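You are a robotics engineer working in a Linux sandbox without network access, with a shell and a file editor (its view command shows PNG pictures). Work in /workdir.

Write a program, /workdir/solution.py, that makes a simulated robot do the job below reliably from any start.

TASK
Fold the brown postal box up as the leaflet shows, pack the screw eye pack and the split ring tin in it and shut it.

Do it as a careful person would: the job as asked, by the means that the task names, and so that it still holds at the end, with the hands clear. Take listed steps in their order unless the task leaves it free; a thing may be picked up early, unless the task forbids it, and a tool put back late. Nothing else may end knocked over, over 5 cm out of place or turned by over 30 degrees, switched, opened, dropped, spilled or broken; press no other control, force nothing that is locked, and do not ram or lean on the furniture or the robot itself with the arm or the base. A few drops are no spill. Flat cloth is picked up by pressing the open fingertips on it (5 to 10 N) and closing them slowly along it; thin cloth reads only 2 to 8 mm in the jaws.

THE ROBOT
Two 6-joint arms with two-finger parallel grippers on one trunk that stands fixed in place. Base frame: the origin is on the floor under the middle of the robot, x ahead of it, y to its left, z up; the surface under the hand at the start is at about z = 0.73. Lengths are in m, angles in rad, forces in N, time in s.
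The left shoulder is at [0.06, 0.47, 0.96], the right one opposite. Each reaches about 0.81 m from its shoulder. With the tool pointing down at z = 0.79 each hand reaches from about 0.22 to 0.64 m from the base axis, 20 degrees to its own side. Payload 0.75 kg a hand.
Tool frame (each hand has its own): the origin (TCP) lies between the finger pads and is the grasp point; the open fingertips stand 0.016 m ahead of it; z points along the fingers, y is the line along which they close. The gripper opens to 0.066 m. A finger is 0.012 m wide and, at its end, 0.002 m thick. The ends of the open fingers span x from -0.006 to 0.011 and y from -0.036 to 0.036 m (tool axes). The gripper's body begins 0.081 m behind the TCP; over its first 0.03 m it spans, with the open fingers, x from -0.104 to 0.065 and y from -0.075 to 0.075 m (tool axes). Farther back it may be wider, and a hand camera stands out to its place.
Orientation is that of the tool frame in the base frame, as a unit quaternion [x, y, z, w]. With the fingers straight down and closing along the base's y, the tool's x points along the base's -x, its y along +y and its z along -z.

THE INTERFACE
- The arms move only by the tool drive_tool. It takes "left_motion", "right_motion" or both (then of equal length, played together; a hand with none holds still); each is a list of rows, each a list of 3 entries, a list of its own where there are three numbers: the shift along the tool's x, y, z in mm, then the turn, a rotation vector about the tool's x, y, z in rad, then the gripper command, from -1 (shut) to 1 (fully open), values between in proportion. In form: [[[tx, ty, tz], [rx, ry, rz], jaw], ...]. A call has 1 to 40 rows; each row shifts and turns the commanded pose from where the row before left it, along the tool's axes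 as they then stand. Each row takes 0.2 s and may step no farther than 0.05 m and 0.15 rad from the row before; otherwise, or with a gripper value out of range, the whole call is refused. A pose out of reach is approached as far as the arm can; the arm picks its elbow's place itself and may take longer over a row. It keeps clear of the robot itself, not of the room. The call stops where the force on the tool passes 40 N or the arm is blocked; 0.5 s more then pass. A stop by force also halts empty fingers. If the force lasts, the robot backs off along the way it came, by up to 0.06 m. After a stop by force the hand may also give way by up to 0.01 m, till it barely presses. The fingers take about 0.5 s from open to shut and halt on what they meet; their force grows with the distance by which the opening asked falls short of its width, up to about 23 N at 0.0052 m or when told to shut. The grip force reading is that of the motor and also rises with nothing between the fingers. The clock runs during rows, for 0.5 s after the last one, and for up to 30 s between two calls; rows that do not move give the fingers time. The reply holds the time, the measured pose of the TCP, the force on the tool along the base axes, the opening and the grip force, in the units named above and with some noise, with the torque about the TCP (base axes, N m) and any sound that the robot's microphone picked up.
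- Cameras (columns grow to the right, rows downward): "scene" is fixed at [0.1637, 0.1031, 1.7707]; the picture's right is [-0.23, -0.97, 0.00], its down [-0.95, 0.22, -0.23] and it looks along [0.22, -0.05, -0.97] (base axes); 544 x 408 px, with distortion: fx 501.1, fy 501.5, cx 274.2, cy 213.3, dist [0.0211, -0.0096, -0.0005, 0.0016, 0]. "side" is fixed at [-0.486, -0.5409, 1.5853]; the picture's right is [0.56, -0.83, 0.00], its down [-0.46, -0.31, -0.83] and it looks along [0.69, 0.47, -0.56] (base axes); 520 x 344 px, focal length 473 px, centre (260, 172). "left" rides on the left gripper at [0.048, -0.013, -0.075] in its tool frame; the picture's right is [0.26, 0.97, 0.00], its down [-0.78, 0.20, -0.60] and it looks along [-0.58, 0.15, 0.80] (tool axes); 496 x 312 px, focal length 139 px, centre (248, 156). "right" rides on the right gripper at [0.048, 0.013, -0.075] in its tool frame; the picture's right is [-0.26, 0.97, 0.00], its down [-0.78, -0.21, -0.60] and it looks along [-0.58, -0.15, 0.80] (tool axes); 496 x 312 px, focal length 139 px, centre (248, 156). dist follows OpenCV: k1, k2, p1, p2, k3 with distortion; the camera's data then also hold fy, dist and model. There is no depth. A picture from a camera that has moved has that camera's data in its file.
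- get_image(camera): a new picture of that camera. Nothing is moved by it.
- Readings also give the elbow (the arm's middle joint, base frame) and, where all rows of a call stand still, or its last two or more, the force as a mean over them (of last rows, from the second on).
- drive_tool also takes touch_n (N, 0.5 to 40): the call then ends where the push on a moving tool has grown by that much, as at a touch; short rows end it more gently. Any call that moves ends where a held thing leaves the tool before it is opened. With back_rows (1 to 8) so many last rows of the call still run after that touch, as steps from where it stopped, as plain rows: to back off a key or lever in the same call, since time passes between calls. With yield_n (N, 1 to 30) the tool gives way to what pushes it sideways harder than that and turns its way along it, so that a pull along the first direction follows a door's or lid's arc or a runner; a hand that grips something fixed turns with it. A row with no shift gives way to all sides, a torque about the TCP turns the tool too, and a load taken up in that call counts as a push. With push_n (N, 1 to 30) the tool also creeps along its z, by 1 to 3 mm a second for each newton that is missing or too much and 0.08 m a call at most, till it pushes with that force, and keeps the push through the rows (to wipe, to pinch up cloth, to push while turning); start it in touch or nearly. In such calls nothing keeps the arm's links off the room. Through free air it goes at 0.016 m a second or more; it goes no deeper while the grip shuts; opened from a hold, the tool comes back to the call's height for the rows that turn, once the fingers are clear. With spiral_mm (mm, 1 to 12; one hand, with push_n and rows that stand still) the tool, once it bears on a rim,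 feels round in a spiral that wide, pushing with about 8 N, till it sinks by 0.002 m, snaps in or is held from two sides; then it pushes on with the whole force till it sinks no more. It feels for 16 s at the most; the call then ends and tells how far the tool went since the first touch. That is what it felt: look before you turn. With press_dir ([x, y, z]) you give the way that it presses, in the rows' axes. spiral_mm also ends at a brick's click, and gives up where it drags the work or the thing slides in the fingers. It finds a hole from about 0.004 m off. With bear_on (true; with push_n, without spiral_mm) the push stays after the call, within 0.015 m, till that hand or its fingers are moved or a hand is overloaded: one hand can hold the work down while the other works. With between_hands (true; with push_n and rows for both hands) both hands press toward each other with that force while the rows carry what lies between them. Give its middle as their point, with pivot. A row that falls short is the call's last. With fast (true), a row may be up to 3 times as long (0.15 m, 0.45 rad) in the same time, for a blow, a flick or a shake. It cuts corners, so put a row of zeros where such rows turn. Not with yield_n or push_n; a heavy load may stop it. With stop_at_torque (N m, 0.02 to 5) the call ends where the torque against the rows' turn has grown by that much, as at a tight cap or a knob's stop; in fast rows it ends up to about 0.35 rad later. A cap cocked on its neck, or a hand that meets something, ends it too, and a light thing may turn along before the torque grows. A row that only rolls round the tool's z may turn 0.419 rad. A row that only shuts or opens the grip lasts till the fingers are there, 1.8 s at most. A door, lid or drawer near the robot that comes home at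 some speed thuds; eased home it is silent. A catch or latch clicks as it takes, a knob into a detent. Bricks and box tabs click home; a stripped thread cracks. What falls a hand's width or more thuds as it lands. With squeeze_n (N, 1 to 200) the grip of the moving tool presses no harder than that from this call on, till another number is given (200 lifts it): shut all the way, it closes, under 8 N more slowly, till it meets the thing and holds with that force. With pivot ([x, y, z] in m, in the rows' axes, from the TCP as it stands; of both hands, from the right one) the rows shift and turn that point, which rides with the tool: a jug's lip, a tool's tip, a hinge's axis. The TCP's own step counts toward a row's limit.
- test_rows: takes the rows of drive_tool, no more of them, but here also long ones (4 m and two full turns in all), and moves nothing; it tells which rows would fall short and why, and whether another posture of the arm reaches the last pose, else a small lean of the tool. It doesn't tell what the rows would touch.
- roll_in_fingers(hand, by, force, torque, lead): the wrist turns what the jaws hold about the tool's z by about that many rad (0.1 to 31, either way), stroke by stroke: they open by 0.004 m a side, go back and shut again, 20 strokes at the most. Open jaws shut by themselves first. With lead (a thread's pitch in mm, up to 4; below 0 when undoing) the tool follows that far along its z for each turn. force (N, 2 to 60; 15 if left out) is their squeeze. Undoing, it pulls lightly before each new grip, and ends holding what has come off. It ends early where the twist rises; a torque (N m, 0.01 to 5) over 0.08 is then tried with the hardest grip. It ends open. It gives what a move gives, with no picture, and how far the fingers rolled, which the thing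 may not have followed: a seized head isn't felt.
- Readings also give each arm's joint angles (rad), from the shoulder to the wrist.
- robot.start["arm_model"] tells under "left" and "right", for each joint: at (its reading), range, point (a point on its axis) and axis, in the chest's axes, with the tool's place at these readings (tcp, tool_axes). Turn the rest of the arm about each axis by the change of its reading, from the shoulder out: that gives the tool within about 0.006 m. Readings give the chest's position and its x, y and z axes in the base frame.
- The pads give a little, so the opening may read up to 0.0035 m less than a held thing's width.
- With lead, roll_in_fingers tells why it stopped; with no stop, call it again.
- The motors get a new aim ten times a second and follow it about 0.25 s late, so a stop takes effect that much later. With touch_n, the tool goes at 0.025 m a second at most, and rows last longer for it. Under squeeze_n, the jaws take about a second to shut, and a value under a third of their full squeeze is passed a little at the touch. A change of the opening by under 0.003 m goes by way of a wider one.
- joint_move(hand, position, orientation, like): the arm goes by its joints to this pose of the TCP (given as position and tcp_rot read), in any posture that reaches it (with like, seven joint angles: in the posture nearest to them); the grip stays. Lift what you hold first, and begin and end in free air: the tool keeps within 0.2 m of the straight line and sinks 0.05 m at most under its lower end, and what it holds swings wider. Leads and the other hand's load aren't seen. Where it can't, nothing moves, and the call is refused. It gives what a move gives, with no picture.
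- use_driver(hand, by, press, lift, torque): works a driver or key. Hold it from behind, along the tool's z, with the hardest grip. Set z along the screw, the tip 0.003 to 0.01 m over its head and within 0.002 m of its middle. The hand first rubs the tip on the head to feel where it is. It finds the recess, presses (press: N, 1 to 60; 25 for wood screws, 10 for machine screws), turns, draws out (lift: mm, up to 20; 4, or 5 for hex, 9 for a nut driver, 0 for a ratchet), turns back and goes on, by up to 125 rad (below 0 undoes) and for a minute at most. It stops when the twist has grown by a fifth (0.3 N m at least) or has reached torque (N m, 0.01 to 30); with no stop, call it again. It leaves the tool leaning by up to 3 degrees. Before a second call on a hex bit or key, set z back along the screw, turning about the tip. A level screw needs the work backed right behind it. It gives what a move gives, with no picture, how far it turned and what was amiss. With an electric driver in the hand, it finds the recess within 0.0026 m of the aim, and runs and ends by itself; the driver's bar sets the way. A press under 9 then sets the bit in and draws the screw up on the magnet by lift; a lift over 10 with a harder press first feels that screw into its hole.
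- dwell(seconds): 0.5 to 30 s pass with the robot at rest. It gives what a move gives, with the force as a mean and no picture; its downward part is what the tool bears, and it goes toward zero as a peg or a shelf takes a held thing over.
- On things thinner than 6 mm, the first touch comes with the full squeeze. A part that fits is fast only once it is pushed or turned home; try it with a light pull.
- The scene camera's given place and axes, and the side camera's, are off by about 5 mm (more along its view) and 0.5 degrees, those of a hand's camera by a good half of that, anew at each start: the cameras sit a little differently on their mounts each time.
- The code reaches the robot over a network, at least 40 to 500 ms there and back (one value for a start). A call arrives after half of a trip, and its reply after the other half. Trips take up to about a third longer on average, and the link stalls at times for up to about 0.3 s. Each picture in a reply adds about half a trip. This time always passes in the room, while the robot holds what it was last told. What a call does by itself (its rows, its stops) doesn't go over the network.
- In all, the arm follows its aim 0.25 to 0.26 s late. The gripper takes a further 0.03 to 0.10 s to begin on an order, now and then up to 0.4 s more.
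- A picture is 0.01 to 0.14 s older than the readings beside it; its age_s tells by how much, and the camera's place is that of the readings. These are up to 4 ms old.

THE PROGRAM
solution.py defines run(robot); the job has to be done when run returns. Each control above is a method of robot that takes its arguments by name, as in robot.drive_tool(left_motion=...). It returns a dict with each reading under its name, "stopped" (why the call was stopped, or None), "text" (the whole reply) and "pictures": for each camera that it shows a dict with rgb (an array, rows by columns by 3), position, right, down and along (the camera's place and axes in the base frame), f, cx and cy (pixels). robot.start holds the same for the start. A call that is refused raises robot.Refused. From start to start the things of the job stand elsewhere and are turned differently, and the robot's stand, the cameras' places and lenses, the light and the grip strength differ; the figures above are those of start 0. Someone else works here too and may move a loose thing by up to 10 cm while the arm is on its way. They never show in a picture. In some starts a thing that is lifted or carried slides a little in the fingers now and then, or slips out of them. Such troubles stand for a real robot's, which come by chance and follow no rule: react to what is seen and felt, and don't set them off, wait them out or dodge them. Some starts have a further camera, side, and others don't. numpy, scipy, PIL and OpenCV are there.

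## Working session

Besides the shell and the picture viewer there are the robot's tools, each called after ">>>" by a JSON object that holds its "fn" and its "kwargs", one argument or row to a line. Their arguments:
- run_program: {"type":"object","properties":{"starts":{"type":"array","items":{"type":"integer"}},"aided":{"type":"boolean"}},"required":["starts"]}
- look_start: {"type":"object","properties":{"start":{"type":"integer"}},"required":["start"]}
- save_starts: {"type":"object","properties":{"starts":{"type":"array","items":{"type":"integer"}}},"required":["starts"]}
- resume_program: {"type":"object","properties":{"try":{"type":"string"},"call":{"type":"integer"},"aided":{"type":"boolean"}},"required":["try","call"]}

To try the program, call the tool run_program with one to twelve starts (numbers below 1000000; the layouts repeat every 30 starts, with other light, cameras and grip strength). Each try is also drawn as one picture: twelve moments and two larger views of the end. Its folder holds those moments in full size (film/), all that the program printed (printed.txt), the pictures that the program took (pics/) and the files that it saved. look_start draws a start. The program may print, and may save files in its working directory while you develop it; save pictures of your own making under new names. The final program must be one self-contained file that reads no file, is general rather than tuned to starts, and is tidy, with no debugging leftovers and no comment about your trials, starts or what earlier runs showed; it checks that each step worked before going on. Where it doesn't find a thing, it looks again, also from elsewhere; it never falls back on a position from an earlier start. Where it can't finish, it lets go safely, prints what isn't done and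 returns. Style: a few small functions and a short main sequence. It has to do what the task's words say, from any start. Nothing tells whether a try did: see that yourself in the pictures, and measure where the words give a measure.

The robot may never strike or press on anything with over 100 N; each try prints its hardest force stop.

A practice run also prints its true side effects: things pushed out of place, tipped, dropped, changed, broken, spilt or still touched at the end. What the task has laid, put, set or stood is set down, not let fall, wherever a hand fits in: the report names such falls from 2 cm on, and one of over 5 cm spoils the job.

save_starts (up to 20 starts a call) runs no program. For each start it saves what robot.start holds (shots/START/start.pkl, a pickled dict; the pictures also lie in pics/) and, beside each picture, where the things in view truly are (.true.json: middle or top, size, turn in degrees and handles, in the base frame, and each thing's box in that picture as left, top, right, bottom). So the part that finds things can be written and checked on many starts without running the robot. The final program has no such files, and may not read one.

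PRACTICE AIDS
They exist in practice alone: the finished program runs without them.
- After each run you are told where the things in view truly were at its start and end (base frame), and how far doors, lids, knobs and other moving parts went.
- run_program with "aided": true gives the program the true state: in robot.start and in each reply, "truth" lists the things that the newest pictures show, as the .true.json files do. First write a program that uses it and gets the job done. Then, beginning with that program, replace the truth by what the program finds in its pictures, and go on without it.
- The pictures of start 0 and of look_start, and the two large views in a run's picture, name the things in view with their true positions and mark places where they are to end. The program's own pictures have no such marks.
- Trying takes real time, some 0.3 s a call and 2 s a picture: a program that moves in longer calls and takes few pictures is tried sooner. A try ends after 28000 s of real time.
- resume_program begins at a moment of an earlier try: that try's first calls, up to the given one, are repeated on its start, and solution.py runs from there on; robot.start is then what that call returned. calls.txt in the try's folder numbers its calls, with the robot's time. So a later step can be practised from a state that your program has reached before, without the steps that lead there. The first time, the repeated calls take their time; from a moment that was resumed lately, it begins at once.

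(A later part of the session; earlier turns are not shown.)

View /workdir/runs/003_start0/film.png

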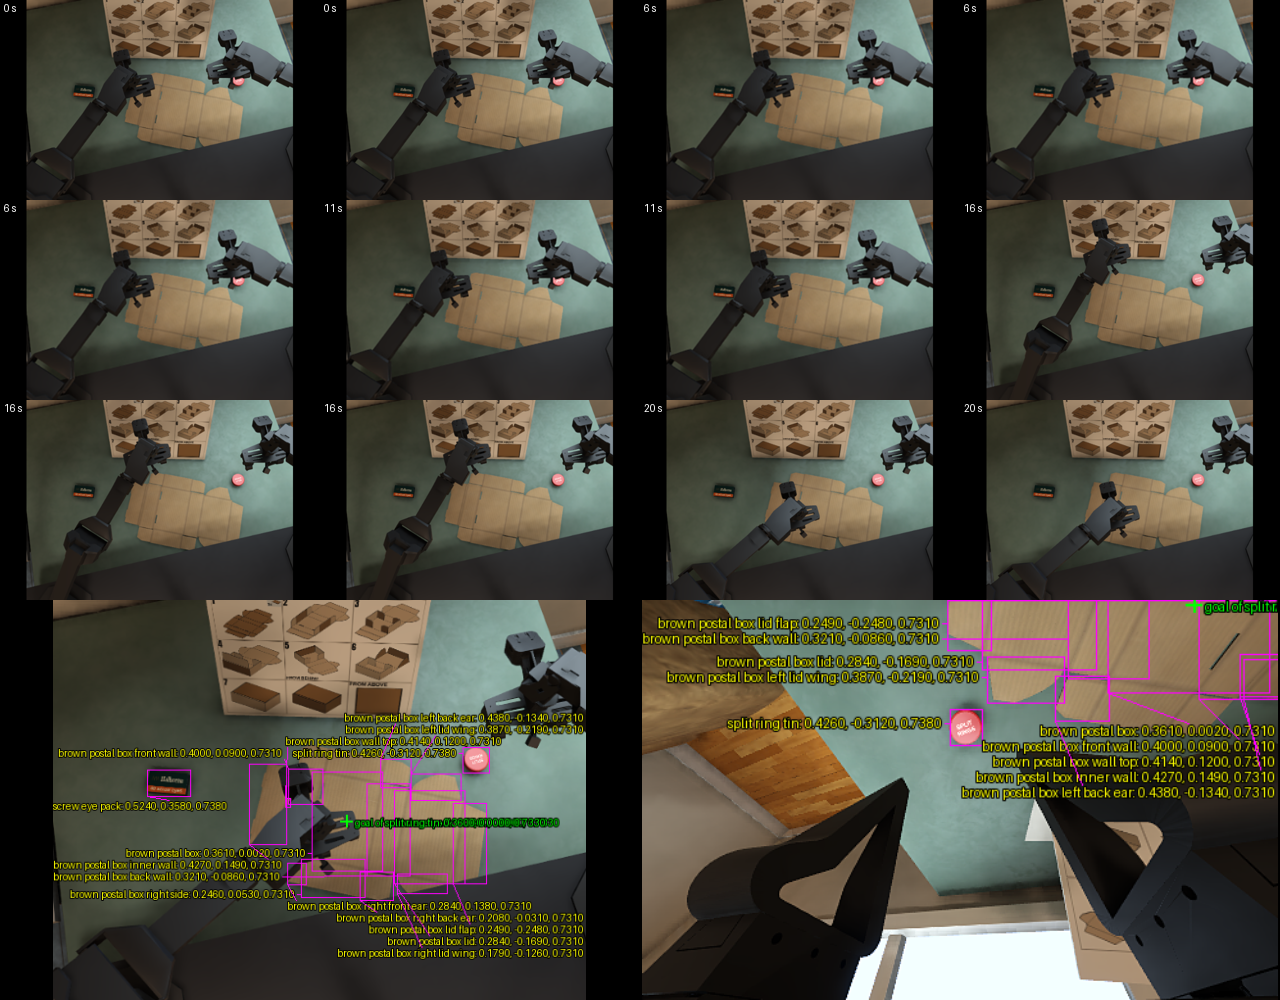

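```bash
cd /workdir && cat > tmp/mont.py <<'E'
import sys, numpy as np
from PIL import Image, ImageDraw
def mont(files,out,cols=2,scale=1.5):
    ims=[Image.open(f).convert('RGB') for f in files]
    ims=[i.resize((int(i.width*scale),int(i.height*scale)),Image.LANCZOS) for i in ims]
    w=max(i.width for i in ims);h=max(i.height for i in ims)
    M=Image.new('RGB',(w*cols,h*((len(ims)+cols-1)//cols)))
    for k,i in enumerate(ims):
        ImageDraw.Draw(i).text((2,2),files[k].split('/')[-1],fill=(255,255,0))
        M.paste(i,((k%cols)*w,(k//cols)*h))
    M.save(out)
if __name__=='__main__':
    mont(sys.argv[4:],sys.argv[1],int(sys.argv[2]),float(sys.argv[3]))
E
python3 tmp/mont.py tmp/m.png 2 1.6 runs/003_start0/pics/0{18_left,21_left,22_right,23_side}.png
```

```text
(no output)
```

View /workdir/tmp/m.png

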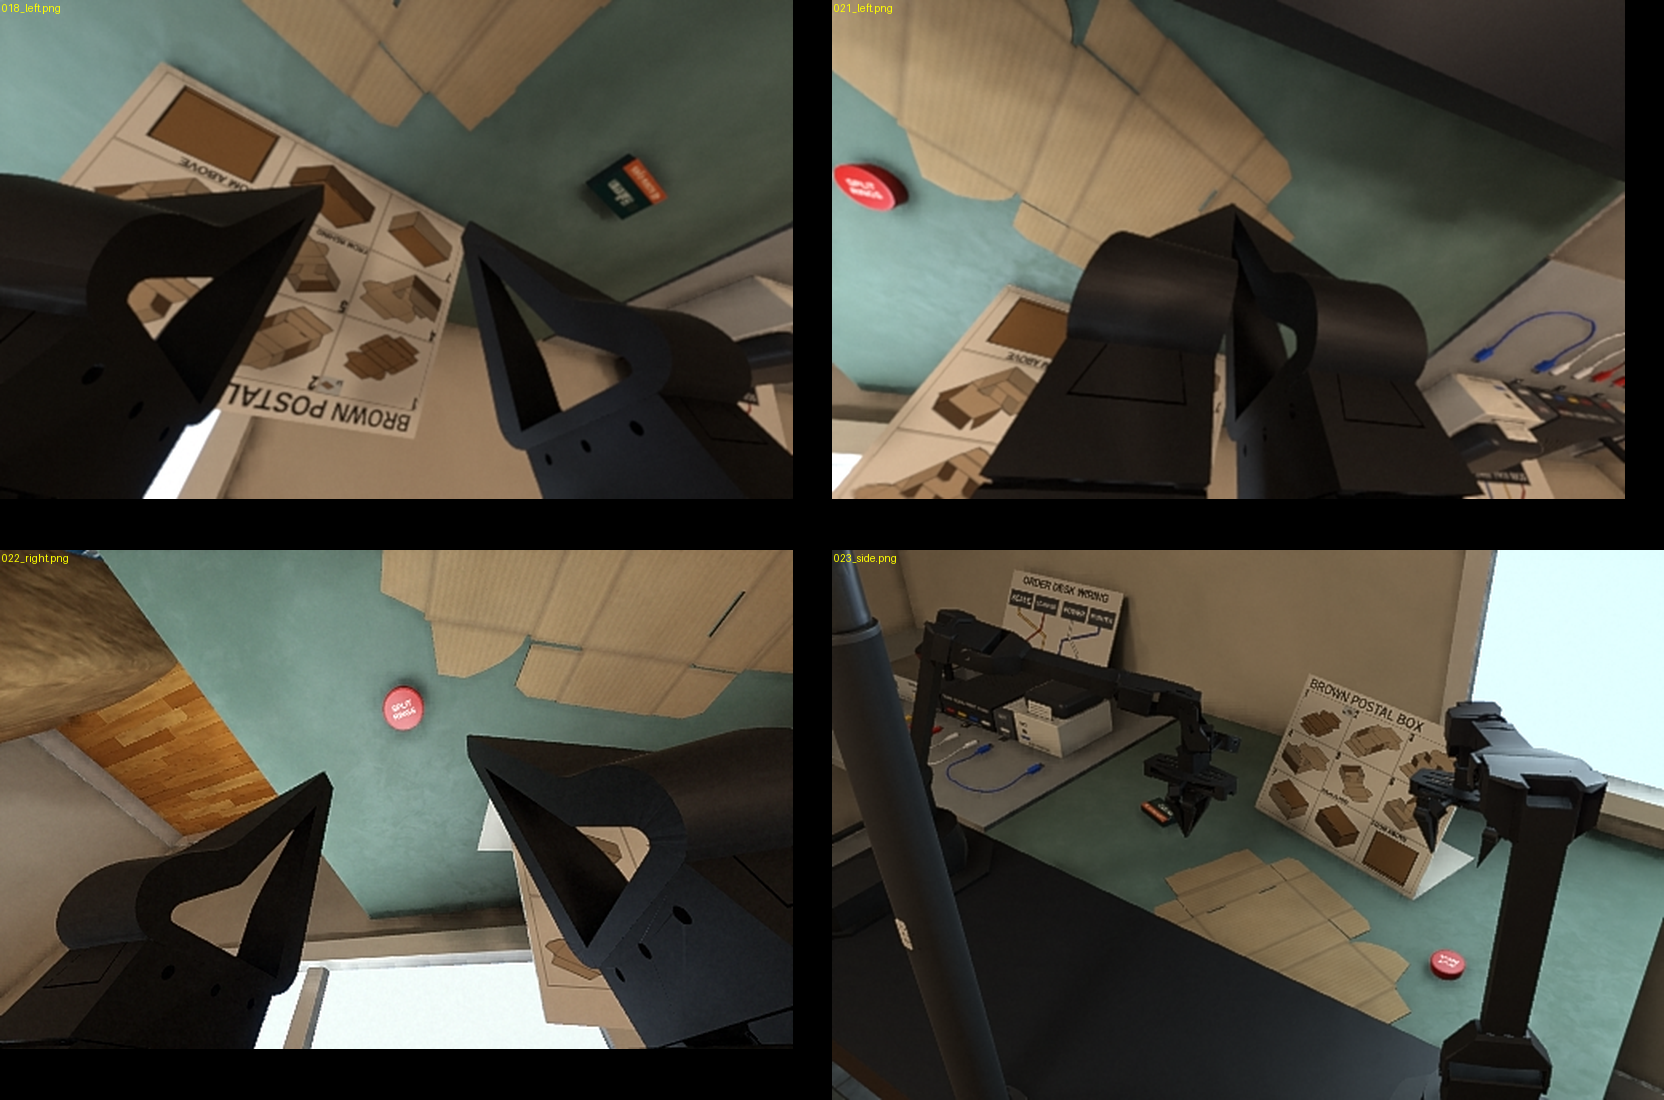

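```bash
cd /workdir && cat > tmp/rect.py <<'E'
import pickle, json, numpy as np, cv2
def truth(s):
    T={}
    for c in ['scene','side','left','right']:
        try:
            for t in json.load(open(f'shots/{s}/pics/000_{c}.true.json'))['things']: T[t['name']]=t
        except FileNotFoundError: pass
    return T
def project(pic,P):
    d=P-pic['position']
    x=d@pic['right'];y=d@pic['down'];z=d@pic['along']
    x=x/z;y=y/z
    if 'dist' in pic:
        k1,k2,p1,p2,k3=pic['dist'];r2=x*x+y*y;k=1+r2*(k1+r2*(k2+r2*k3))
        x,y=x*k+2*p1*x*y+p2*(r2+2*x*x),y*k+p1*(r2+2*y*y)+2*p2*x*y
    return np.stack([pic['f']*x+pic['cx'],pic.get('fy',pic['f'])*y+pic['cy']],-1)
if __name__=='__main__':
    S=2
    X,Y=np.meshgrid(np.arange(-190*S,190*S)/S,np.arange(-220*S,330*S)/S,indexing='ij')
    ims=[]
    for s in range(30):
        d=pickle.load(open(f'shots/{s}/start.pkl','rb'));b=truth(s)['brown postal box'];a=np.radians(b['yaw'])
        pic=d['pictures']['scene']
        print(s,{k:(np.round(p['position'],2).tolist() if k in('scene','side') else '',p['rgb'].shape[:2],round(p['f']),round(p['cx']),round(p['cy']),p.get('model'),np.round(p.get('dist',[0]),3).tolist()) for k,p in d['pictures'].items() if k in ('scene','left')})
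        P=np.stack([b['centre'][0]+(X*np.cos(a)-Y*np.sin(a))/1000,b['centre'][1]+(X*np.sin(a)+Y*np.cos(a))/1000,X*0+0.733],-1)
        uv=project(pic,P).astype(np.float32)
        ims.append(cv2.remap(pic['rgb'],uv[...,0]-0.5,uv[...,1]-0.5,cv2.INTER_CUBIC))
    def feat(im):
        f=im.astype(np.float32)+8
        return np.clip((np.log(f[...,0]/f[...,1])+0.1)*3,-1,1)
    ref=feat(ims[17]); al=[]
    for im in ims:
        W=np.eye(2,3,dtype=np.float32)
        m=(cv2.erode((im.max(2)>70).astype(np.uint8),np.ones((15,15))))
        try:
            cc,W=cv2.findTransformECC(ref,feat(im),W,cv2.MOTION_AFFINE,(3,100,1e-5),m,5)
        except Exception as e: continue
        if cc>0.9:
            w=cv2.warpAffine(im,W,ref.shape[::-1],flags=cv2.INTER_CUBIC+cv2.WARP_INVERSE_MAP).astype(np.float32)
            w[w.max(2)<70]=np.nan
            al.append(w)
    print(len(al))
    M=np.nan_to_num(np.nanmedian(al,0)).astype(np.uint8)
    cv2.imwrite('tmp/blank.png',cv2.resize(M[...,::-1],None,fx=1.5,fy=1.5,interpolation=cv2.INTER_CUBIC))
E
python3 tmp/rect.py 2>&1 | cut -c1-220
```

```text
0 {'scene': ([0.16, 0.1, 1.77], (408, 544), 501, 274, 213, 'radial', [0.021, -0.01, -0.0, 0.002, 0.0]), 'left': ('', (312, 496), 139, 248, 156, None, [0])}
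1 {'scene': ([0.64, -0.13, 1.73], (408, 544), 465, 274, 213, 'radial', [0.021, -0.01, -0.0, 0.002, 0.0]), 'left': ('', (312, 496), 139, 248, 156, None, [0])}
2 {'scene': ([-0.02, 0.06, 2.09], (408, 544), 564, 274, 213, 'radial', [0.021, -0.01, -0.0, 0.002, 0.0]), 'left': ('', (312, 496), 139, 248, 156, None, [0])}
3 {'scene': ([0.09, -0.05, 1.82], (408, 544), 541, 274, 213, 'radial', [0.021, -0.01, -0.0, 0.002, 0.0]), 'left': ('', (312, 496), 139, 248, 156, None, [0])}
4 {'scene': ([0.14, 0.08, 1.83], (408, 544), 425, 274, 213, 'radial', [0.021, -0.01, -0.0, 0.002, 0.0]), 'left': ('', (312, 496), 139, 248, 156, None, [0])}
5 {'scene': ([0.15, 0.21, 1.8], (408, 544), 495, 274, 213, 'radial', [0.021, -0.01, -0.0, 0.002, 0.0]), 'left': ('', (312, 496), 139, 248, 156, None, [0])}
6 {'scene': ([0.29, -0.3, 1.8], (408, 544), 375, 274, 213, 'radial', [0.021, -0.01, -0.0, 0.002, 0.0]), 'left': ('', (312, 496), 139, 248, 156, None, [0])}
7 {'scene': ([0.59, 0.07, 1.78], (408, 544), 435, 274, 213, 'radial', [0.021, -0.01, -0.0, 0.002, 0.0]), 'left': ('', (312, 496), 139, 248, 156, None, [0])}
8 {'scene': ([0.11, -0.15, 1.73], (408, 544), 450, 274, 213, 'radial', [0.021, -0.01, -0.0, 0.002, 0.0]), 'left': ('', (312, 496), 139, 248, 156, None, [0])}
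9 {'scene': ([0.47, 0.14, 1.8], (408, 544), 336, 274, 213, 'radial', [0.021, -0.01, -0.0, 0.002, 0.0]), 'left': ('', (312, 496), 139, 248, 156, None, [0])}
10 {'scene': ([0.02, 0.01, 2.13], (408, 544), 564, 274, 213, 'radial', [0.021, -0.01, -0.0, 0.002, 0.0]), 'left': ('', (312, 496), 139, 248, 156, None, [0])}
11 {'scene': ([0.11, 0.24, 1.73], (408, 544), 358, 274, 213, 'radial', [0.021, -0.01, -0.0, 0.002, 0.0]), 'left': ('', (312, 496), 139, 248, 156, None, [0])}
12 {'scene': ([0.47, 0.06, 1.79], (408, 544), 301, 274, 213, 'radial', [0.021, -0.01, -0.0, 0.002, 0.0]), 'left': ('', (312, 496), 139, 248, 156, None, [0])}
13 {'scene': ([0.14, 0.2, 1.77], (408, 544), 406, 274, 213, 'radial', [0.021, -0.01, -0.0, 0.002, 0.0]), 'left': ('', (312, 496), 139, 248, 156, None, [0])}
14 {'scene': ([-0.05, 0.12, 2.08], (408, 544), 564, 274, 213, 'radial', [0.021, -0.01, -0.0, 0.002, 0.0]), 'left': ('', (312, 496), 139, 248, 156, None, [0])}
15 {'scene': ([0.1, 0.08, 1.81], (408, 544), 534, 274, 213, 'radial', [0.021, -0.01, -0.0, 0.002, 0.0]), 'left': ('', (312, 496), 139, 248, 156, None, [0])}
16 {'scene': ([0.55, 0.01, 1.96], (408, 544), 429, 274, 213, 'radial', [0.021, -0.01, -0.0, 0.002, 0.0]), 'left': ('', (312, 496), 139, 248, 156, None, [0])}
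17 {'scene': ([0.13, -0.34, 1.87], (408, 544), 526, 274, 213, 'radial', [0.021, -0.01, -0.0, 0.002, 0.0]), 'left': ('', (312, 496), 139, 248, 156, None, [0])}
18 {'scene': ([0.07, -0.19, 1.72], (408, 544), 497, 274, 213, 'radial', [0.021, -0.01, -0.0, 0.002, 0.0]), 'left': ('', (312, 496), 139, 248, 156, None, [0])}
19 {'scene': ([0.11, -0.25, 1.77], (408, 544), 445, 274, 213, 'radial', [0.021, -0.01, -0.0, 0.002, 0.0]), 'left': ('', (312, 496), 139, 248, 156, None, [0])}
20 {'scene': ([0.05, -0.03, 1.72], (408, 544), 457, 274, 213, 'radial', [0.021, -0.01, -0.0, 0.002, 0.0]), 'left': ('', (312, 496), 139, 248, 156, None, [0])}
21 {'scene': ([0.5, -0.01, 1.8], (408, 544), 419, 274, 213, 'radial', [0.021, -0.01, -0.0, 0.002, 0.0]), 'left': ('', (312, 496), 139, 248, 156, None, [0])}
22 {'scene': ([0.09, 0.16, 1.83], (408, 544), 416, 274, 213, 'radial', [0.021, -0.01, -0.0, 0.002, 0.0]), 'left': ('', (312, 496), 139, 248, 156, None, [0])}
23 {'scene': ([-0.06, -0.25, 2.08], (408, 544), 564, 274, 213, 'radial', [0.021, -0.01, -0.0, 0.002, 0.0]), 'left': ('', (312, 496), 139, 248, 156, None, [0])}
24 {'scene': ([-0.03, -0.14, 2.1], (408, 544), 564, 274, 213, 'radial', [0.021, -0.01, -0.0, 0.002, 0.0]), 'left': ('', (312, 496), 139, 248, 156, None, [0])}
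25 {'scene': ([0.49, -0.14, 1.86], (408, 544), 435, 274, 213, 'radial', [0.021, -0.01, -0.0, 0.002, 0.0]), 'left': ('', (312, 496), 139, 248, 156, None, [0])}
26 {'scene': ([-0.11, 0.26, 2.11], (408, 544), 564, 274, 213, 'radial', [0.021, -0.01, -0.0, 0.002, 0.0]), 'left': ('', (312, 496), 139, 248, 156, None, [0])}
27 {'scene': ([-0.2, 0.16, 2.12], (408, 544), 564, 274, 213, 'radial', [0.021, -0.01, -0.0, 0.002, 0.0]), 'left': ('', (312, 496), 139, 248, 156, None, [0])}
28 {'scene': ([0.1, 0.09, 1.72], (408, 544), 445, 274, 213, 'radial', [0.021, -0.01, -0.0, 0.002, 0.0]), 'left': ('', (312, 496), 139, 248, 156, None, [0])}
29 {'scene': ([0.18, -0.02, 1.79], (408, 544), 449, 274, 213, 'radial', [0.021, -0.01, -0.0, 0.002, 0.0]), 'left': ('', (312, 496), 139, 248, 156, None, [0])}
28
```

View /workdir/tmp/blank.png

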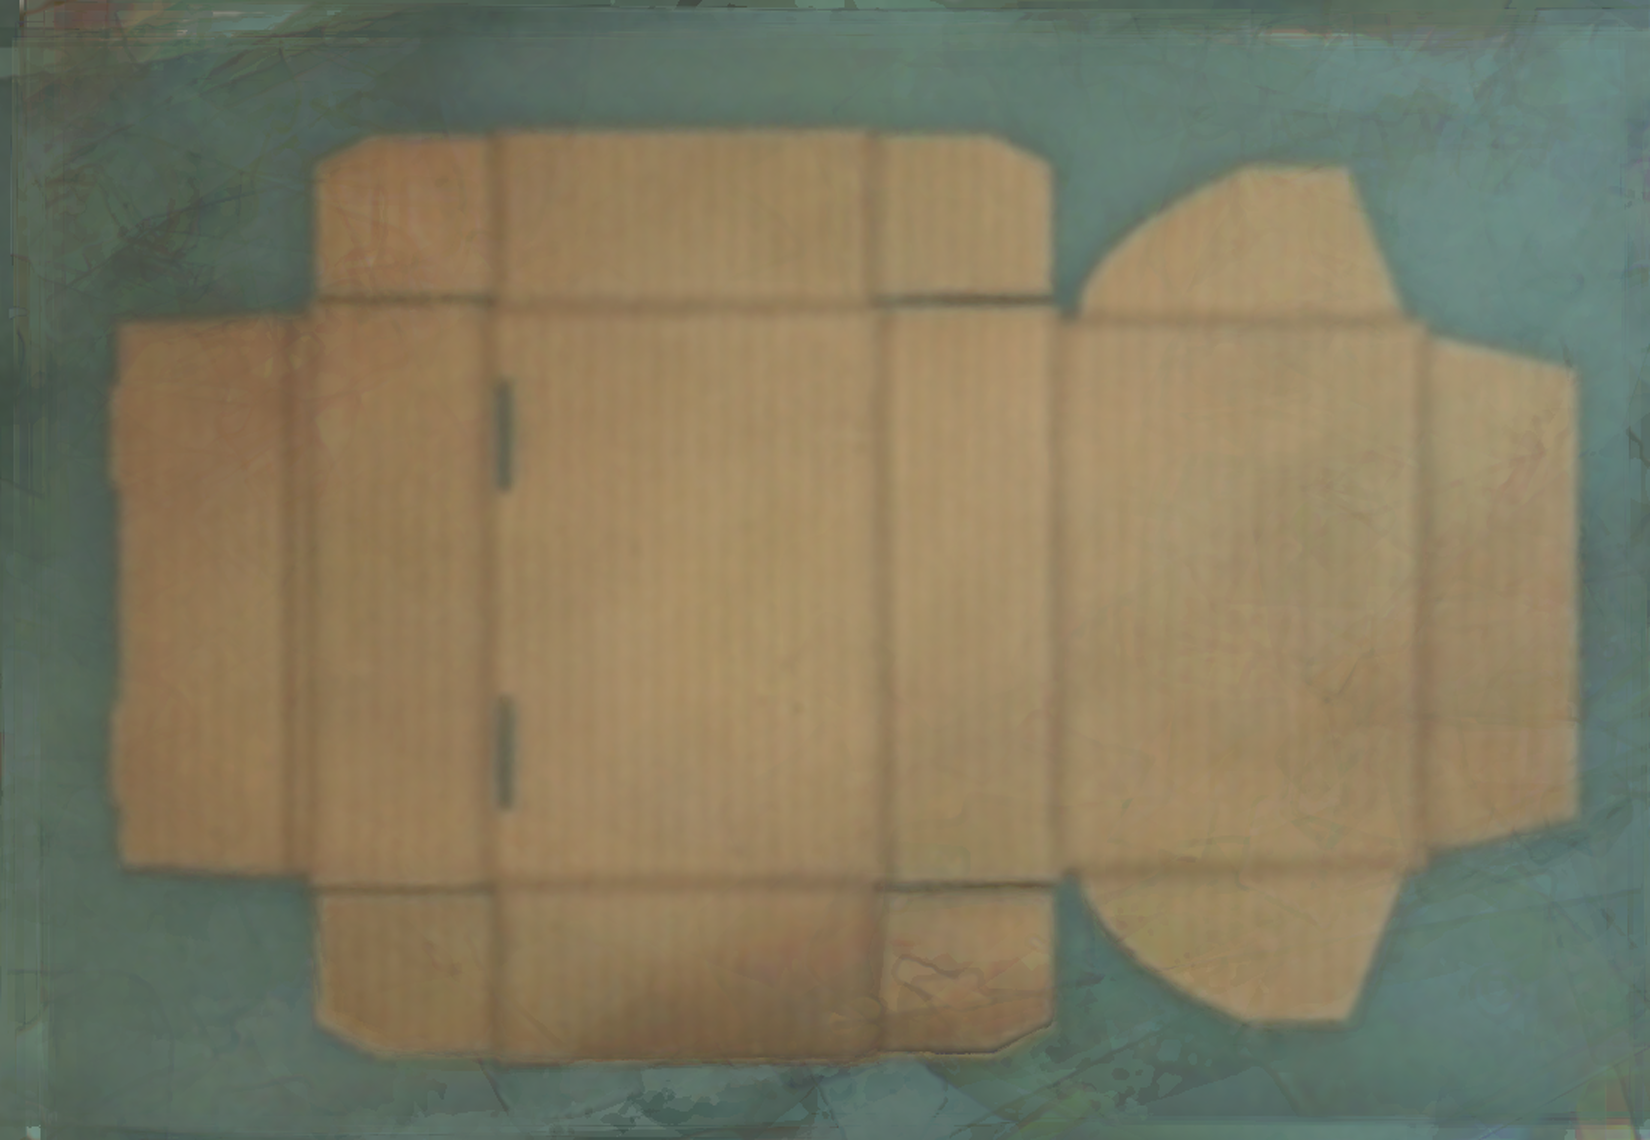

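```bash
mkdir -p /workdir/dev && cd /workdir && cat > dev/lib.py <<'E'
import numpy as np, pickle, time, cv2
from scipy.spatial.transform import Rotation as Rot
np.set_printoptions(precision=4,suppress=True,linewidth=200)
H=('left','right'); SG={'left':1,'right':-1}
def rot(v): return Rot.from_rotvec(v).as_matrix()
def rvec(R): return Rot.from_matrix(R).as_rotvec()
def Rx(a): return rot([a,0,0])
def Ry(a): return rot([0,a,0])
def Rz(a): return rot([0,0,a])
def unit(v): v=np.array(v,float); return v/np.linalg.norm(v)
def frame(z,y):
    z=unit(z);y=np.array(y,float);y=unit(y-z*(y@z))
    return np.c_[np.cross(y,z),y,z]
LT=0.1997
E0=np.array([[0,0,1.],[0,1,0],[-1,0,0]])
LIM=np.array([[-3.054,3.054],[-1.815,1.2217],[0.035,3.1],[-3.054,3.054],[-1.8326,2.199],[-3.054,3.054]])
def shoulder(h): return np.array([0.06,0.47*SG[h],0.96])
def fk(h,q,full=False):
    s=SG[h]
    R1=Rz(-s*q[0]);R2=R1@Ry(q[1]);el=shoulder(h)+R2@[0.06,0,0.3]
    R3=R2@Ry(q[2]-np.pi/2);w=el+R3@[0.3,0,0]
    R4=R3@Rx(-s*q[3]);R5=R4@Ry(q[4]);R6=R5@Rx(-s*q[5])
    R=R6@E0;p=w+R[:,2]*LT
    if full:
        ax=[-s*R1[:,2],R2[:,1],R3[:,1],-s*R4[:,0],R5[:,1],-s*R6[:,0]]
        pt=[shoulder(h),shoulder(h),el,w,w,w]
        J=np.array([np.r_[np.cross(a,p-o),a] for a,o in zip(ax,pt)]).T
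        return p,R,J,el,w
    return p,R
def ik(h,p,R,q0=None):
    s=SG[h];w=p-R[:,2]*LT-shoulder(h)
    a=np.arctan2(w[1],w[0]);r=np.hypot(w[0],w[1]);d=np.hypot(r,w[2]);L=np.hypot(.3,.06);b=np.arctan2(.06,.3)
    c=(d*d-L*L-.09)/(2*L*.3)
    if abs(c)>1: return None
    e=np.arccos(c)
    q2=np.arctan2(r,w[2])-np.arctan2(.3*np.sin(e),L+.3*np.cos(e))-b
    q3=e+b
    M=(Rz(a)@Ry(q2+q3-np.pi/2)).T@R@E0.T
    best=None
    for sg in (1,-1):
        q5=sg*np.arccos(np.clip(M[0,0],-1,1))
        q4=np.arctan2(sg*M[1,0],-sg*M[2,0]);q6=np.arctan2(sg*M[0,1],sg*M[0,2])
        q=np.array([-s*a,q2,q3,-s*q4,q5,-s*q6])
        if q0 is None: return q
        if best is None or np.abs(q-q0).sum()<np.abs(best-q0).sum(): best=q
    return best
def ok(q,m=0.03): return q is not None and (q>LIM[:,0]+m).all() and (q<LIM[:,1]-m).all()
def pose(r,h): return np.array(r[h+'_position']), Rot.from_quat(r[h+'_tcp_rot']).as_matrix()
def joints(r,h): return np.delete(np.array(r[h+'_joint angles']),2)
def project(pic,P):
    d=P-pic['position']
    x=d@pic['right'];y=d@pic['down'];z=d@pic['along']
    x=x/z;y=y/z
    if 'dist' in pic:
        k1,k2,p1,p2,k3=pic['dist'];r2=x*x+y*y;k=1+r2*(k1+r2*(k2+r2*k3))
        x,y=x*k+2*p1*x*y+p2*(r2+2*x*x),y*k+p1*(r2+2*y*y)+2*p2*x*y
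    return np.stack([pic['f']*x+pic['cx'],pic.get('fy',pic['f'])*y+pic['cy']],-1)
class Rig:
    def __init__(s,robot,state=None):
        s.robot=robot;s.r=robot.start;s.log=[];s.truth={};s.n=0
        if 'left_position' not in s.r: s.r=robot.dwell(seconds=0.5)
        s.cmd={h:pose(s.r,h) for h in H};s.jaw={h:1. for h in H}
        if state: s.cmd,s.jaw=state['cmd'],state['jaw']
        s.take(robot.start)
    def take(s,r):
        for t in r.get('truth',[]): s.truth[t['name'].replace('brown postal box ','').replace('brown postal ','')]=t
    def rec(s,kind,r,**k):
        s.log.append(dict(kind=kind,r=r,cmd=dict(s.cmd),jaw=dict(s.jaw),last=s.r,**k))
    def save(s): pickle.dump(s.log,open('log.pkl','wb'))
    def pic(s,c):
        r=s.robot.get_image(camera=c);s.take(r);s.rec('pic',r,cam=c);return r['pictures'][c]
    def play(s,tracks,**kw):
        n=max(len(t) for t in tracks.values())
        for i in range(0,n,40):
            a={};done={}
            for h,t in tracks.items():
                t=(t+[t[-1]]*n)[i:min(n,i+40)];p,R=s.cmd[h];rows=[]
                for p1,R1,j in t:
                    rows.append([(R.T@(p1-p)*1000).tolist(),rvec(R.T@R1).tolist(),float(j)]);p,R=p1,R1
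                a[h+'_motion']=rows;done[h]=t[-1]
            r=s.robot.drive_tool(**a,**kw);s.r=r
            for h,(p,R,j) in done.items(): s.cmd[h]=(p,R);s.jaw[h]=j
            s.rec('move',r,kw=kw,hands=list(tracks))
            bad=[l for l in r['text'].split('\n') if 'reach' in l or 'sound' in l or 'heard' in l or 'short' in l]
            if r['stopped'] or bad: print('  !',r['time'],r['stopped'],bad)
            if r['stopped']: return r
        return r
    def line(s,h,keys,step=0.03,ast=0.12,start=None):
        p,R,j=start or (*s.cmd[h],s.jaw[h]);out=[]
        for k in keys:
            p1=np.array(k[0],float);R1=k[1];j1=k[2] if len(k)>2 else j
            st=k[3] if len(k)>3 else step
            v=rvec(R.T@R1);n=int(max(1,np.ceil(np.linalg.norm(p1-p)/st),np.ceil(np.linalg.norm(v)/ast)))
            for i in range(1,n+1): out.append((p+(p1-p)*i/n,R@rot(v*i/n),j+(j1-j)*i/n))
            p,R,j=p1,R1,j1
        return out
    def go(s,step=0.03,kw={},**keys):
        return s.play({h:s.line(h,k,step) for h,k in keys.items()},**kw)
    def angles(s):
        return ' '.join(f"{''.join(w[0] for w in n.split()) if ' ' in n else n}={t['now']:.0f}" for n,t in sorted(s.truth.items()) if 'now' in t)
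E
cat > solution.py <<'E'
import sys; sys.path.insert(0,'/workdir/dev')
from lib import *
def run(robot):
    g=Rig(robot)
    for h in H:
        q=joints(g.r,h);print(h,q,fk(h,q)[0],pose(g.r,h)[0],rvec(fk(h,q)[1].T@pose(g.r,h)[1]),ik(h,*pose(g.r,h)))
    rng=np.random.default_rng(0)
    D=frame([0,0,-1],[0,1,0])
    c=np.array(g.truth['box']['centre'])
    for h,o in (('left','right'),('right','left')):
        s=SG[h]
        g.go(**{o:[([0.38,-s*0.42,0.98],D)]})
        k=0
        while k<14:
            p=np.array([rng.uniform(.33,.5),rng.uniform(-.12,.12)-0.05,rng.uniform(.79,.88)])
            R=rot([rng.uniform(-.8,.8),rng.uniform(-.6,.6),0])@Rz(rng.uniform(-1.2,1.2))@D
            if not ok(ik(h,p,R),.15) or (p-R[:,2]*.2)[0]>.52 or (p-R[:,2]*.2)[0]<.3: continue
            k+=1
            g.go(**{h:[(p,R,1 if k%4 else -1)]});g.go(**{h:[(p,R)]})
            g.pic(h)
            print(h,(pose(g.r,h)[0]-p)*1000,(joints(g.r,h)-ik(h,p,R,joints(g.r,h)))*1000,g.r[h+'_force'])
        g.go(**{h:[([0.38,s*0.3,0.98],D,1)]})
    g.save()
E
```

```text
(no output)
```

>>> {"fn": "run_program", "kwargs": {
  "starts": [0,17],
  "aided": true
}}

```text
start 0: the program ran to its end; ended at 125 s after 88 calls; force stops 0; side effects: none; picture: runs/004_start0/film.png
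truly, at the start (base frame, m): brown postal box middle [0.361, 0.002, 0.731], turned 156.0 degrees; screw eye pack middle [0.524, 0.358, 0.738], turned -108.0 degrees; brown postal box inside top [0.36, 0.0, 0.733], turned 156.0 degrees; split ring tin middle [0.426, -0.312, 0.738], turned 93.0 degrees; brown postal box wall top middle [0.414, 0.12, 0.731], turned to -0.0 degrees (shut 90.0, open 0.0); brown postal box inner wall middle [0.427, 0.149, 0.731], turned to -0.0 degrees (shut 90.0, open 0.0); brown postal box front wall middle [0.4, 0.09, 0.731], turned to -0.0 degrees (shut 90.0, open 0.0); brown postal box left lid wing middle [0.387, -0.219, 0.731], turned to 0.0 degrees (shut 90.0, open 0.0); brown postal box left back ear middle [0.438, -0.134, 0.731], turned to 0.0 degrees (shut 90.0, open 0.0); brown postal box right front ear middle [0.284, 0.138, 0.731], turned to -0.0 degrees (shut 90.0, open 0.0); brown postal box lid middle [0.284, -0.169, 0.731], turned to -0.0 degrees (shut 90.0, open 0.0); brown postal box back wall middle [0.321, -0.086, 0.731], turned to -0.0 degrees (shut 90.0, open 0.0); brown postal box lid flap middle [0.249, -0.248, 0.731], turned to -0.0 degrees (shut 90.0, open 0.0); brown postal box left front ear middle [0.514, 0.035, 0.731], turned to -0.0 degrees (shut 90.0, open 0.0); brown postal box right side middle [0.246, 0.053, 0.731], turned to -0.0 degrees (shut 90.0, open 0.0); brown postal box left side middle [0.476, -0.05, 0.731], turned to -0.0 degrees (shut 90.0, open 0.0)
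truly, at the end (base frame, m): brown postal box middle [0.361, 0.002, 0.731], turned 156.0 degrees; screw eye pack middle [0.524, 0.358, 0.738], turned -108.0 degrees; brown postal box inside top [0.36, 0.0, 0.733], turned 156.0 degrees; split ring tin middle [0.426, -0.312, 0.738], turned 93.0 degrees; brown postal box left lid wing middle [0.387, -0.219, 0.731], turned to 0.0 degrees (shut 90.0, open 0.0); brown postal box lid flap middle [0.249, -0.248, 0.731], turned to -0.0 degrees (shut 90.0, open 0.0); brown postal box lid middle [0.284, -0.169, 0.731], turned to -0.0 degrees (shut 90.0, open 0.0); brown postal box left back ear middle [0.438, -0.134, 0.731], turned to 0.0 degrees (shut 90.0, open 0.0); brown postal box back wall middle [0.321, -0.086, 0.731], turned to -0.0 degrees (shut 90.0, open 0.0); brown postal box left side middle [0.476, -0.05, 0.731], turned to -0.0 degrees (shut 90.0, open 0.0); brown postal box right lid wing middle [0.179, -0.126, 0.731], turned to 0.0 degrees (shut 90.0, open 0.0); brown postal box inner wall middle [0.427, 0.149, 0.731], turned to -0.0 degrees (shut 90.0, open 0.0); brown postal box right front ear middle [0.284, 0.138, 0.731], turned to -0.0 degrees (shut 90.0, open 0.0); brown postal box wall top middle [0.414, 0.12, 0.731], turned to -0.0 degrees (shut 90.0, open 0.0); brown postal box right back ear middle [0.208, -0.031, 0.731], turned to 0.0 degrees (shut 90.0, open 0.0); blue plug middle [0.508, 0.722, 0.736], turned -90.0 degrees
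truly, parts that move: brown postal box wall top turns from 90 (shut) to 0 (open) degrees: -0 at the start, -0 to -0 on the way, -0 at the end; brown postal box inner wall turns from 90 (shut) to 0 (open) degrees: -0 at the start, -0 to -0 on the way, -0 at the end; brown postal box front wall turns from 90 (shut) to 0 (open) degrees: -0 at the start, -0 to -0 on the way, -0 at the end; brown postal box left lid wing turns from 90 (shut) to 0 (open) degrees: 0 at the start, 0 to 0 on the way, 0 at the end; brown postal box left back ear turns from 90 (shut) to 0 (open) degrees: 0 at the start, 0 to 0 on the way, 0 at the end; brown postal box right front ear turns from 90 (shut) to 0 (open) degrees: -0 at the start, -0 to -0 on the way, -0 at the end; brown postal box lid turns from 90 (shut) to 0 (open) degrees: -0 at the start, -0 to -0 on the way, -0 at the end; brown postal box back wall turns from 90 (shut) to 0 (open) degrees: -0 at the start, -0 to -0 on the way, -0 at the end
83   0.8476 -14.502 ] [9.1, -6.4, -5.5]
left [2.4359 2.5983 1.1094] [-5.3325 -1.4942 -0.7956 -1.6361  1.7007 -6.6853] [-11.2, 12.1, 0.1]
left [ 1.7101  0.6691 -8.1942] [ -3.521   36.8616 -40.1913  -4.5999  21.581   -1.5681] [6.0, -9.8, -2.6]
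left [ -2.6197  -0.1472 -11.3517] [  2.2968  28.4596 -18.7155   5.1602   8.1399  -6.4761] [15.7, -18.2, -3.9]
left [-2.8868  0.4185  0.2064] [ 5.7128 -6.1888  6.7773 -6.4566 -5.1527  7.15  ] [-8.7, 7.6, 1.7]
left [0.8956 4.249  0.6878] [-5.731  -6.2931  8.8381 -1.4917 -0.1862 -4.1107] [-6.1, 6.9, 2.2]
left [1.3553 3.9386 1.3739] [-5.3458 -9.1904 12.3404 -1.2995 -3.2126  6.9777] [-7.3, 12.7, 0.9]
left [-0.5069 -1.2374  4.3819] [ 2.2275 -5.4551 -0.5024 -1.8007 -2.6797  0.3325] [4.0, -3.9, 2.4]
left [0.6996 2.5754 1.4175] [-3.1209 -7.1594  9.9911 -3.2571 -2.9538  7.493 ] [-10.9, 12.7, 0.3]
left [1.5076 0.7125 3.8731] [-1.41   -5.4463 -3.1009 -9.4911  4.2583  5.3965] [-1.6, 1.6, 3.7]
left [  0.4327   2.8214 -11.7309] [-2.2444 23.9317 -4.4527 -3.5614  6.2148 -1.0046] [4.7, -4.1, -4.3]
right [ 0.4537 -2.0157  1.5131] [-3.0615 -2.5969 -2.4493  1.4331 11.7938 -8.8342] [-8.6, -8.4, 2.6]
right [ 1.5279 -3.1405  1.4792] [-2.8703 -3.0237  0.7046 -0.7618  8.366   1.9954] [-6.1, -9.3, 2.6]
right [ 0.1876  2.177  -4.2326] [  3.1781  17.0106 -16.0119 -31.7867   4.5684  26.883 ] [5.6, 7.2, -4.1]
right [ 1.6051 -0.3665  1.602 ] [ -3.9315   9.1466 -21.3773   0.9253  10.7527  -3.6317] [-12.3, -16.4, 0.2]
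right [-0.5981  1.3965 -8.2271] [  4.4577  26.6364 -20.019   -2.3374  13.3597   7.9819] [7.6, 10.0, -4.1]
right [1.0707 2.9692 4.7432] [  6.1928   7.5256 -33.3413  -7.284   17.3591   7.1313] [0.4, 1.1, 4.6]
right [1.692  0.3399 1.421 ] [ -4.0949  23.6984 -47.9284  -0.1817  26.533   -7.4388] [-8.4, -11.8, 0.9]
right [ -0.0235  -2.6168 -11.6845] [ -0.205   29.5777 -20.5458 -12.8759  14.9721  10.5136] [6.9, 9.2, -3.3]
right [ -3.5774  -0.7151 -14.7597] [  6.0264  37.7405 -23.1383  -4.3535  19.2376  -6.4225] [-1.4, 0.0, -3.2]
right [ -3.3074   2.9492 -10.0513] [  9.3047  26.6082 -14.801   -5.984    6.4006   6.7169] [7.4, 8.9, -4.1]
right [-1.7572  2.178   2.5559] [  8.7269  -6.0503  -3.507  -11.3414  -2.8485  13.9982] [-5.2, -3.4, 3.8]
right [ 0.6422 -3.3385 -5.4446] [-4.3906 10.9643 -1.1239 -1.0691  4.8845 -6.4486] [-2.3, -6.2, -0.5]
right [ 0.3896  2.1029 -3.9502] [  7.1832  17.9004 -15.0384 -13.5228   1.1565   6.045 ] [7.7, 5.5, -3.9]
right [-0.1481 -3.3694  0.9627] [ -1.9108  -6.0041   2.9681 -16.3549   8.4327  10.2294] [-6.2, -7.3, 3.1]

start 17: the program ran to its end; ended at 136 s after 88 calls; force stops 0; side effects: none; picture: runs/004_start17/film.png
truly, at the start (base frame, m): brown postal box middle [0.456, -0.148, 0.731], turned -176.0 degrees; screw eye pack middle [0.603, 0.249, 0.738], turned -59.0 degrees; brown postal box inside top [0.456, -0.149, 0.733], turned -176.0 degrees; split ring tin middle [0.592, -0.484, 0.738], turned -175.0 degrees; brown postal box right front ear middle [0.324, -0.064, 0.731], turned to -0.0 degrees (shut 90.0, open 0.0); brown postal box inner wall middle [0.445, 0.013, 0.731], turned to -0.0 degrees (shut 90.0, open 0.0); brown postal box wall top middle [0.447, -0.019, 0.731], turned to -0.0 degrees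 (shut 90.0, open 0.0); brown postal box right side middle [0.33, -0.156, 0.731], turned to -0.0 degrees (shut 90.0, open 0.0); brown postal box front wall middle [0.45, -0.052, 0.731], turned to -0.0 degrees (shut 90.0, open 0.0); brown postal box right back ear middle [0.337, -0.249, 0.731], turned to 0.0 degrees (shut 90.0, open 0.0); brown postal box left front ear middle [0.575, -0.047, 0.731], turned to -0.0 degrees (shut 90.0, open 0.0); brown postal box back wall middle [0.463, -0.244, 0.731], turned to -0.0 degrees (shut 90.0, open 0.0)
truly, at the end (base frame, m): brown postal box middle [0.456, -0.148, 0.731], turned -176.0 degrees; screw eye pack middle [0.603, 0.249, 0.738], turned -59.0 degrees; brown postal box inside top [0.456, -0.149, 0.733], turned -176.0 degrees; split ring tin middle [0.592, -0.484, 0.738], turned -175.0 degrees; brown postal box right lid wing middle [0.356, -0.345, 0.731], turned to 0.0 degrees (shut 90.0, open 0.0); brown postal box right back ear middle [0.337, -0.249, 0.731], turned to 0.0 degrees (shut 90.0, open 0.0); brown postal box lid middle [0.469, -0.335, 0.731], turned to -0.0 degrees (shut 90.0, open 0.0); brown postal box back wall middle [0.463, -0.244, 0.731], turned to -0.0 degrees (shut 90.0, open 0.0); brown postal box right side middle [0.33, -0.156, 0.731], turned to -0.0 degrees (shut 90.0, open 0.0); brown postal box lid flap middle [0.475, -0.421, 0.731], turned to -0.0 degrees (shut 90.0, open 0.0); brown postal box left lid wing middle [0.582, -0.33, 0.731], turned to 0.0 degrees (shut 90.0, open 0.0); brown postal box left back ear middle [0.588, -0.232, 0.731], turned to 0.0 degrees (shut 90.0, open 0.0); brown postal box right front ear middle [0.324, -0.064, 0.731], turned to -0.0 degrees (shut 90.0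, open 0.0); brown postal box front wall middle [0.45, -0.052, 0.731], turned to -0.0 degrees (shut 90.0, open 0.0); brown postal box left side middle [0.582, -0.139, 0.731], turned to -0.0 degrees (shut 90.0, open 0.0); blue plug middle [0.608, 0.572, 0.736], turned -90.0 degrees
truly, parts that move: brown postal box right front ear turns from 90 (shut) to 0 (open) degrees: -0 at the start, -0 to -0 on the way, -0 at the end; brown postal box inner wall turns from 90 (shut) to 0 (open) degrees: -0 at the start, -0 to -0 on the way, -0 at the end; brown postal box wall top turns from 90 (shut) to 0 (open) degrees: -0 at the start, -0 to -0 on the way, -0 at the end; brown postal box right side turns from 90 (shut) to 0 (open) degrees: -0 at the start, -0 to -0 on the way, -0 at the end; brown postal box front wall turns from 90 (shut) to 0 (open) degrees: -0 at the start, -0 to -0 on the way, -0 at the end; brown postal box right back ear turns from 90 (shut) to 0 (open) degrees: 0 at the start, 0 to 0 on the way, 0 at the end; brown postal box left front ear turns from 90 (shut) to 0 (open) degrees: -0 at the start, -0 to -0 on the way, -0 at the end; brown postal box back wall turns from 90 (shut) to 0 (open) degrees: -0 at the start, -0 to -0 on the way, -0 at the end
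42  14.2044   5.3639  -8.2993  -6.6853] [-9.0, 10.3, 1.3]
left [  0.8101   0.7691 -10.3942] [ -4.521   31.8616 -24.1913   6.4001   9.581    7.4319] [11.0, -20.3, -2.5]
left [ -4.3197  -0.4472 -11.4517] [  2.2968  25.4596 -11.7155   8.1602   6.1399  -4.4761] [13.6, -15.6, -3.6]
left [-4.0868 -0.7815  2.6064] [ 5.7128 -6.1888  3.7773 -1.4566  3.8473  7.15  ] [-7.4, 5.9, 3.8]
left [-0.0044  2.549   1.2878] [ -5.731   -6.2931   4.8381  16.5083   0.8138 -20.1107] [-6.4, 8.9, 2.2]
left [-0.5447  1.7386  1.5739] [-2.3458 -4.1904  3.3404  3.7005  5.7874  9.9777] [-5.9, 10.8, 0.8]
left [-1.7069 -2.5374  2.3819] [ 4.2275 -0.4551 -5.5024  5.1993  2.3203  1.3325] [-0.2, -1.4, 2.4]
left [1.2996 0.4754 2.4175] [-7.1209 -2.1594 -1.0089 11.7429  0.0462  6.493 ] [-7.4, 9.0, -0.3]
left [ 1.4076 -0.3875  3.4731] [-1.41   -3.4463 -5.1009 -6.4911  2.2583  8.3965] [-0.7, 1.2, 2.9]
left [  1.6327   2.3214 -10.2309] [-5.2444 21.9317 -5.4527  6.4386  2.2148 -6.0046] [5.8, -8.2, -4.5]
right [ -2.2463 -11.7157 -11.2869] [ -7.0615   8.4031  23.5507 -26.5669  -4.2062   7.1658] [-7.8, -6.8, 2.4]
right [  0.9279 -11.5405 -13.7208] [ -7.8703  17.9763  14.7046 -16.7618   5.366   10.9954] [-6.0, -7.7, 4.0]
right [ -0.9124  -4.523  -17.7326] [  0.1781  38.0106  -4.0119 -33.7867  -7.4316  14.883 ] [6.2, 6.5, -3.3]
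right [  2.4051  -6.6665 -11.298 ] [ -4.9315  22.1466   9.6227 -17.0747  -1.2473  -0.6317] [-12.5, -14.9, -0.1]
right [ -1.0981  -7.7035 -17.6271] [ -2.5423  39.6364  -2.019  -21.3374  11.3597   7.9819] [7.3, 9.0, -4.9]
right [  0.3707  -5.0308 -13.0568] [  1.1928  21.5256  -2.3413 -28.284    1.3591  -0.8687] [-5.7, -4.5, 1.3]
right [  1.892   -8.1601 -11.079 ] [ -7.0949  12.6984  25.0716 -19.1817  -7.467   -3.4388] [-12.5, -15.1, 0.8]
right [ -1.8235 -10.6168 -27.6845] [ -0.205   48.5777  -7.5458 -29.8759  14.9721   9.5136] [4.1, 6.3, -3.4]
right [ -4.3774  -7.6151 -31.8597] [  4.0264  42.7405  23.8617 -22.3535 -11.7624  -3.4225] [5.3, 5.8, -3.9]
right [ -0.9074  -6.4508 -22.8513] [  2.3047  45.6082  -3.801  -28.984    4.4006  15.7169] [8.3, 10.6, -3.7]
right [ -3.0572  -7.022  -12.1441] [ -1.2731  14.9497   6.493  -32.3414  -9.8485  15.9982] [-7.4, -4.5, 3.7]
right [ -0.6578 -10.1385 -17.5446] [ -2.3906  22.9643  14.8761 -31.0691   4.8845   7.5514] [-5.2, -6.5, 0.3]
right [ -0.6104  -5.9971 -13.5502] [  0.1832  31.9004  -8.0384 -41.5228   1.1565  15.045 ] [6.4, 4.0, -3.9]
right [ -0.1481 -11.0694 -17.5373] [ -8.9108  18.9959  16.9681 -27.3549  -2.5673   2.2294] [-5.6, -6.9, 4.0]
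```

```bash
cd /workdir && head -7 runs/004_start17/printed.txt | cut -c1-300; grep '!' runs/004_start*/printed.txt | cut -c1-300; python3 tmp/mont.py tmp/m.png 4 0.8 $(ls runs/004_start0/pics/*left.png | tail -n 12) $(ls runs/004_start0/pics/*right.png | tail -n 4)
```

```text
left [1.096 0.559 0.819 0.    1.789 1.093] [0.2883 0.0259 1.0404] [0.2879 0.026  1.0414] [ 0.0026 -0.0017  0.001 ] [ 1.0967  0.5553  0.8217 -0.0003  1.7869  1.0926]
right [-1.007  0.061  1.782 -0.002  1.328 -1.005] [ 0.2527 -0.7756  0.9755] [ 0.2523 -0.7754  0.9757] [ 0.0018 -0.0014  0.0005] [-1.0079  0.0583  1.7848 -0.0018  1.3257 -1.0054]
left [-4.551  -0.5449  1.6512] [ 5.1793 -4.1737  2.8223 -2.6017  8.5499  3.0786] [-9.7, 10.7, 3.8]
left [-4.192  -1.7771 -9.6639] [ 4.6702 20.5764 -3.3769  8.7682  3.2299 -3.32  ] [4.1, -4.0, -3.3]
left [-1.6826 -2.8346  5.4612] [ 4.026  -7.6569 -5.2798  3.9589  2.6313 -1.6038] [-2.3, 1.3, 2.3]
left [ 1.1824 -0.2071 -6.1599] [ -4.9416  22.6595 -11.5834  14.7383   7.8476 -14.502 ] [7.7, -6.1, -5.0]
left [1.3359 2.7983 1.9094] [ -7.3325 -10.4942  14.2044   5.3639  -8.2993  -6.6853] [-9.0, 10.3, 1.3]
```

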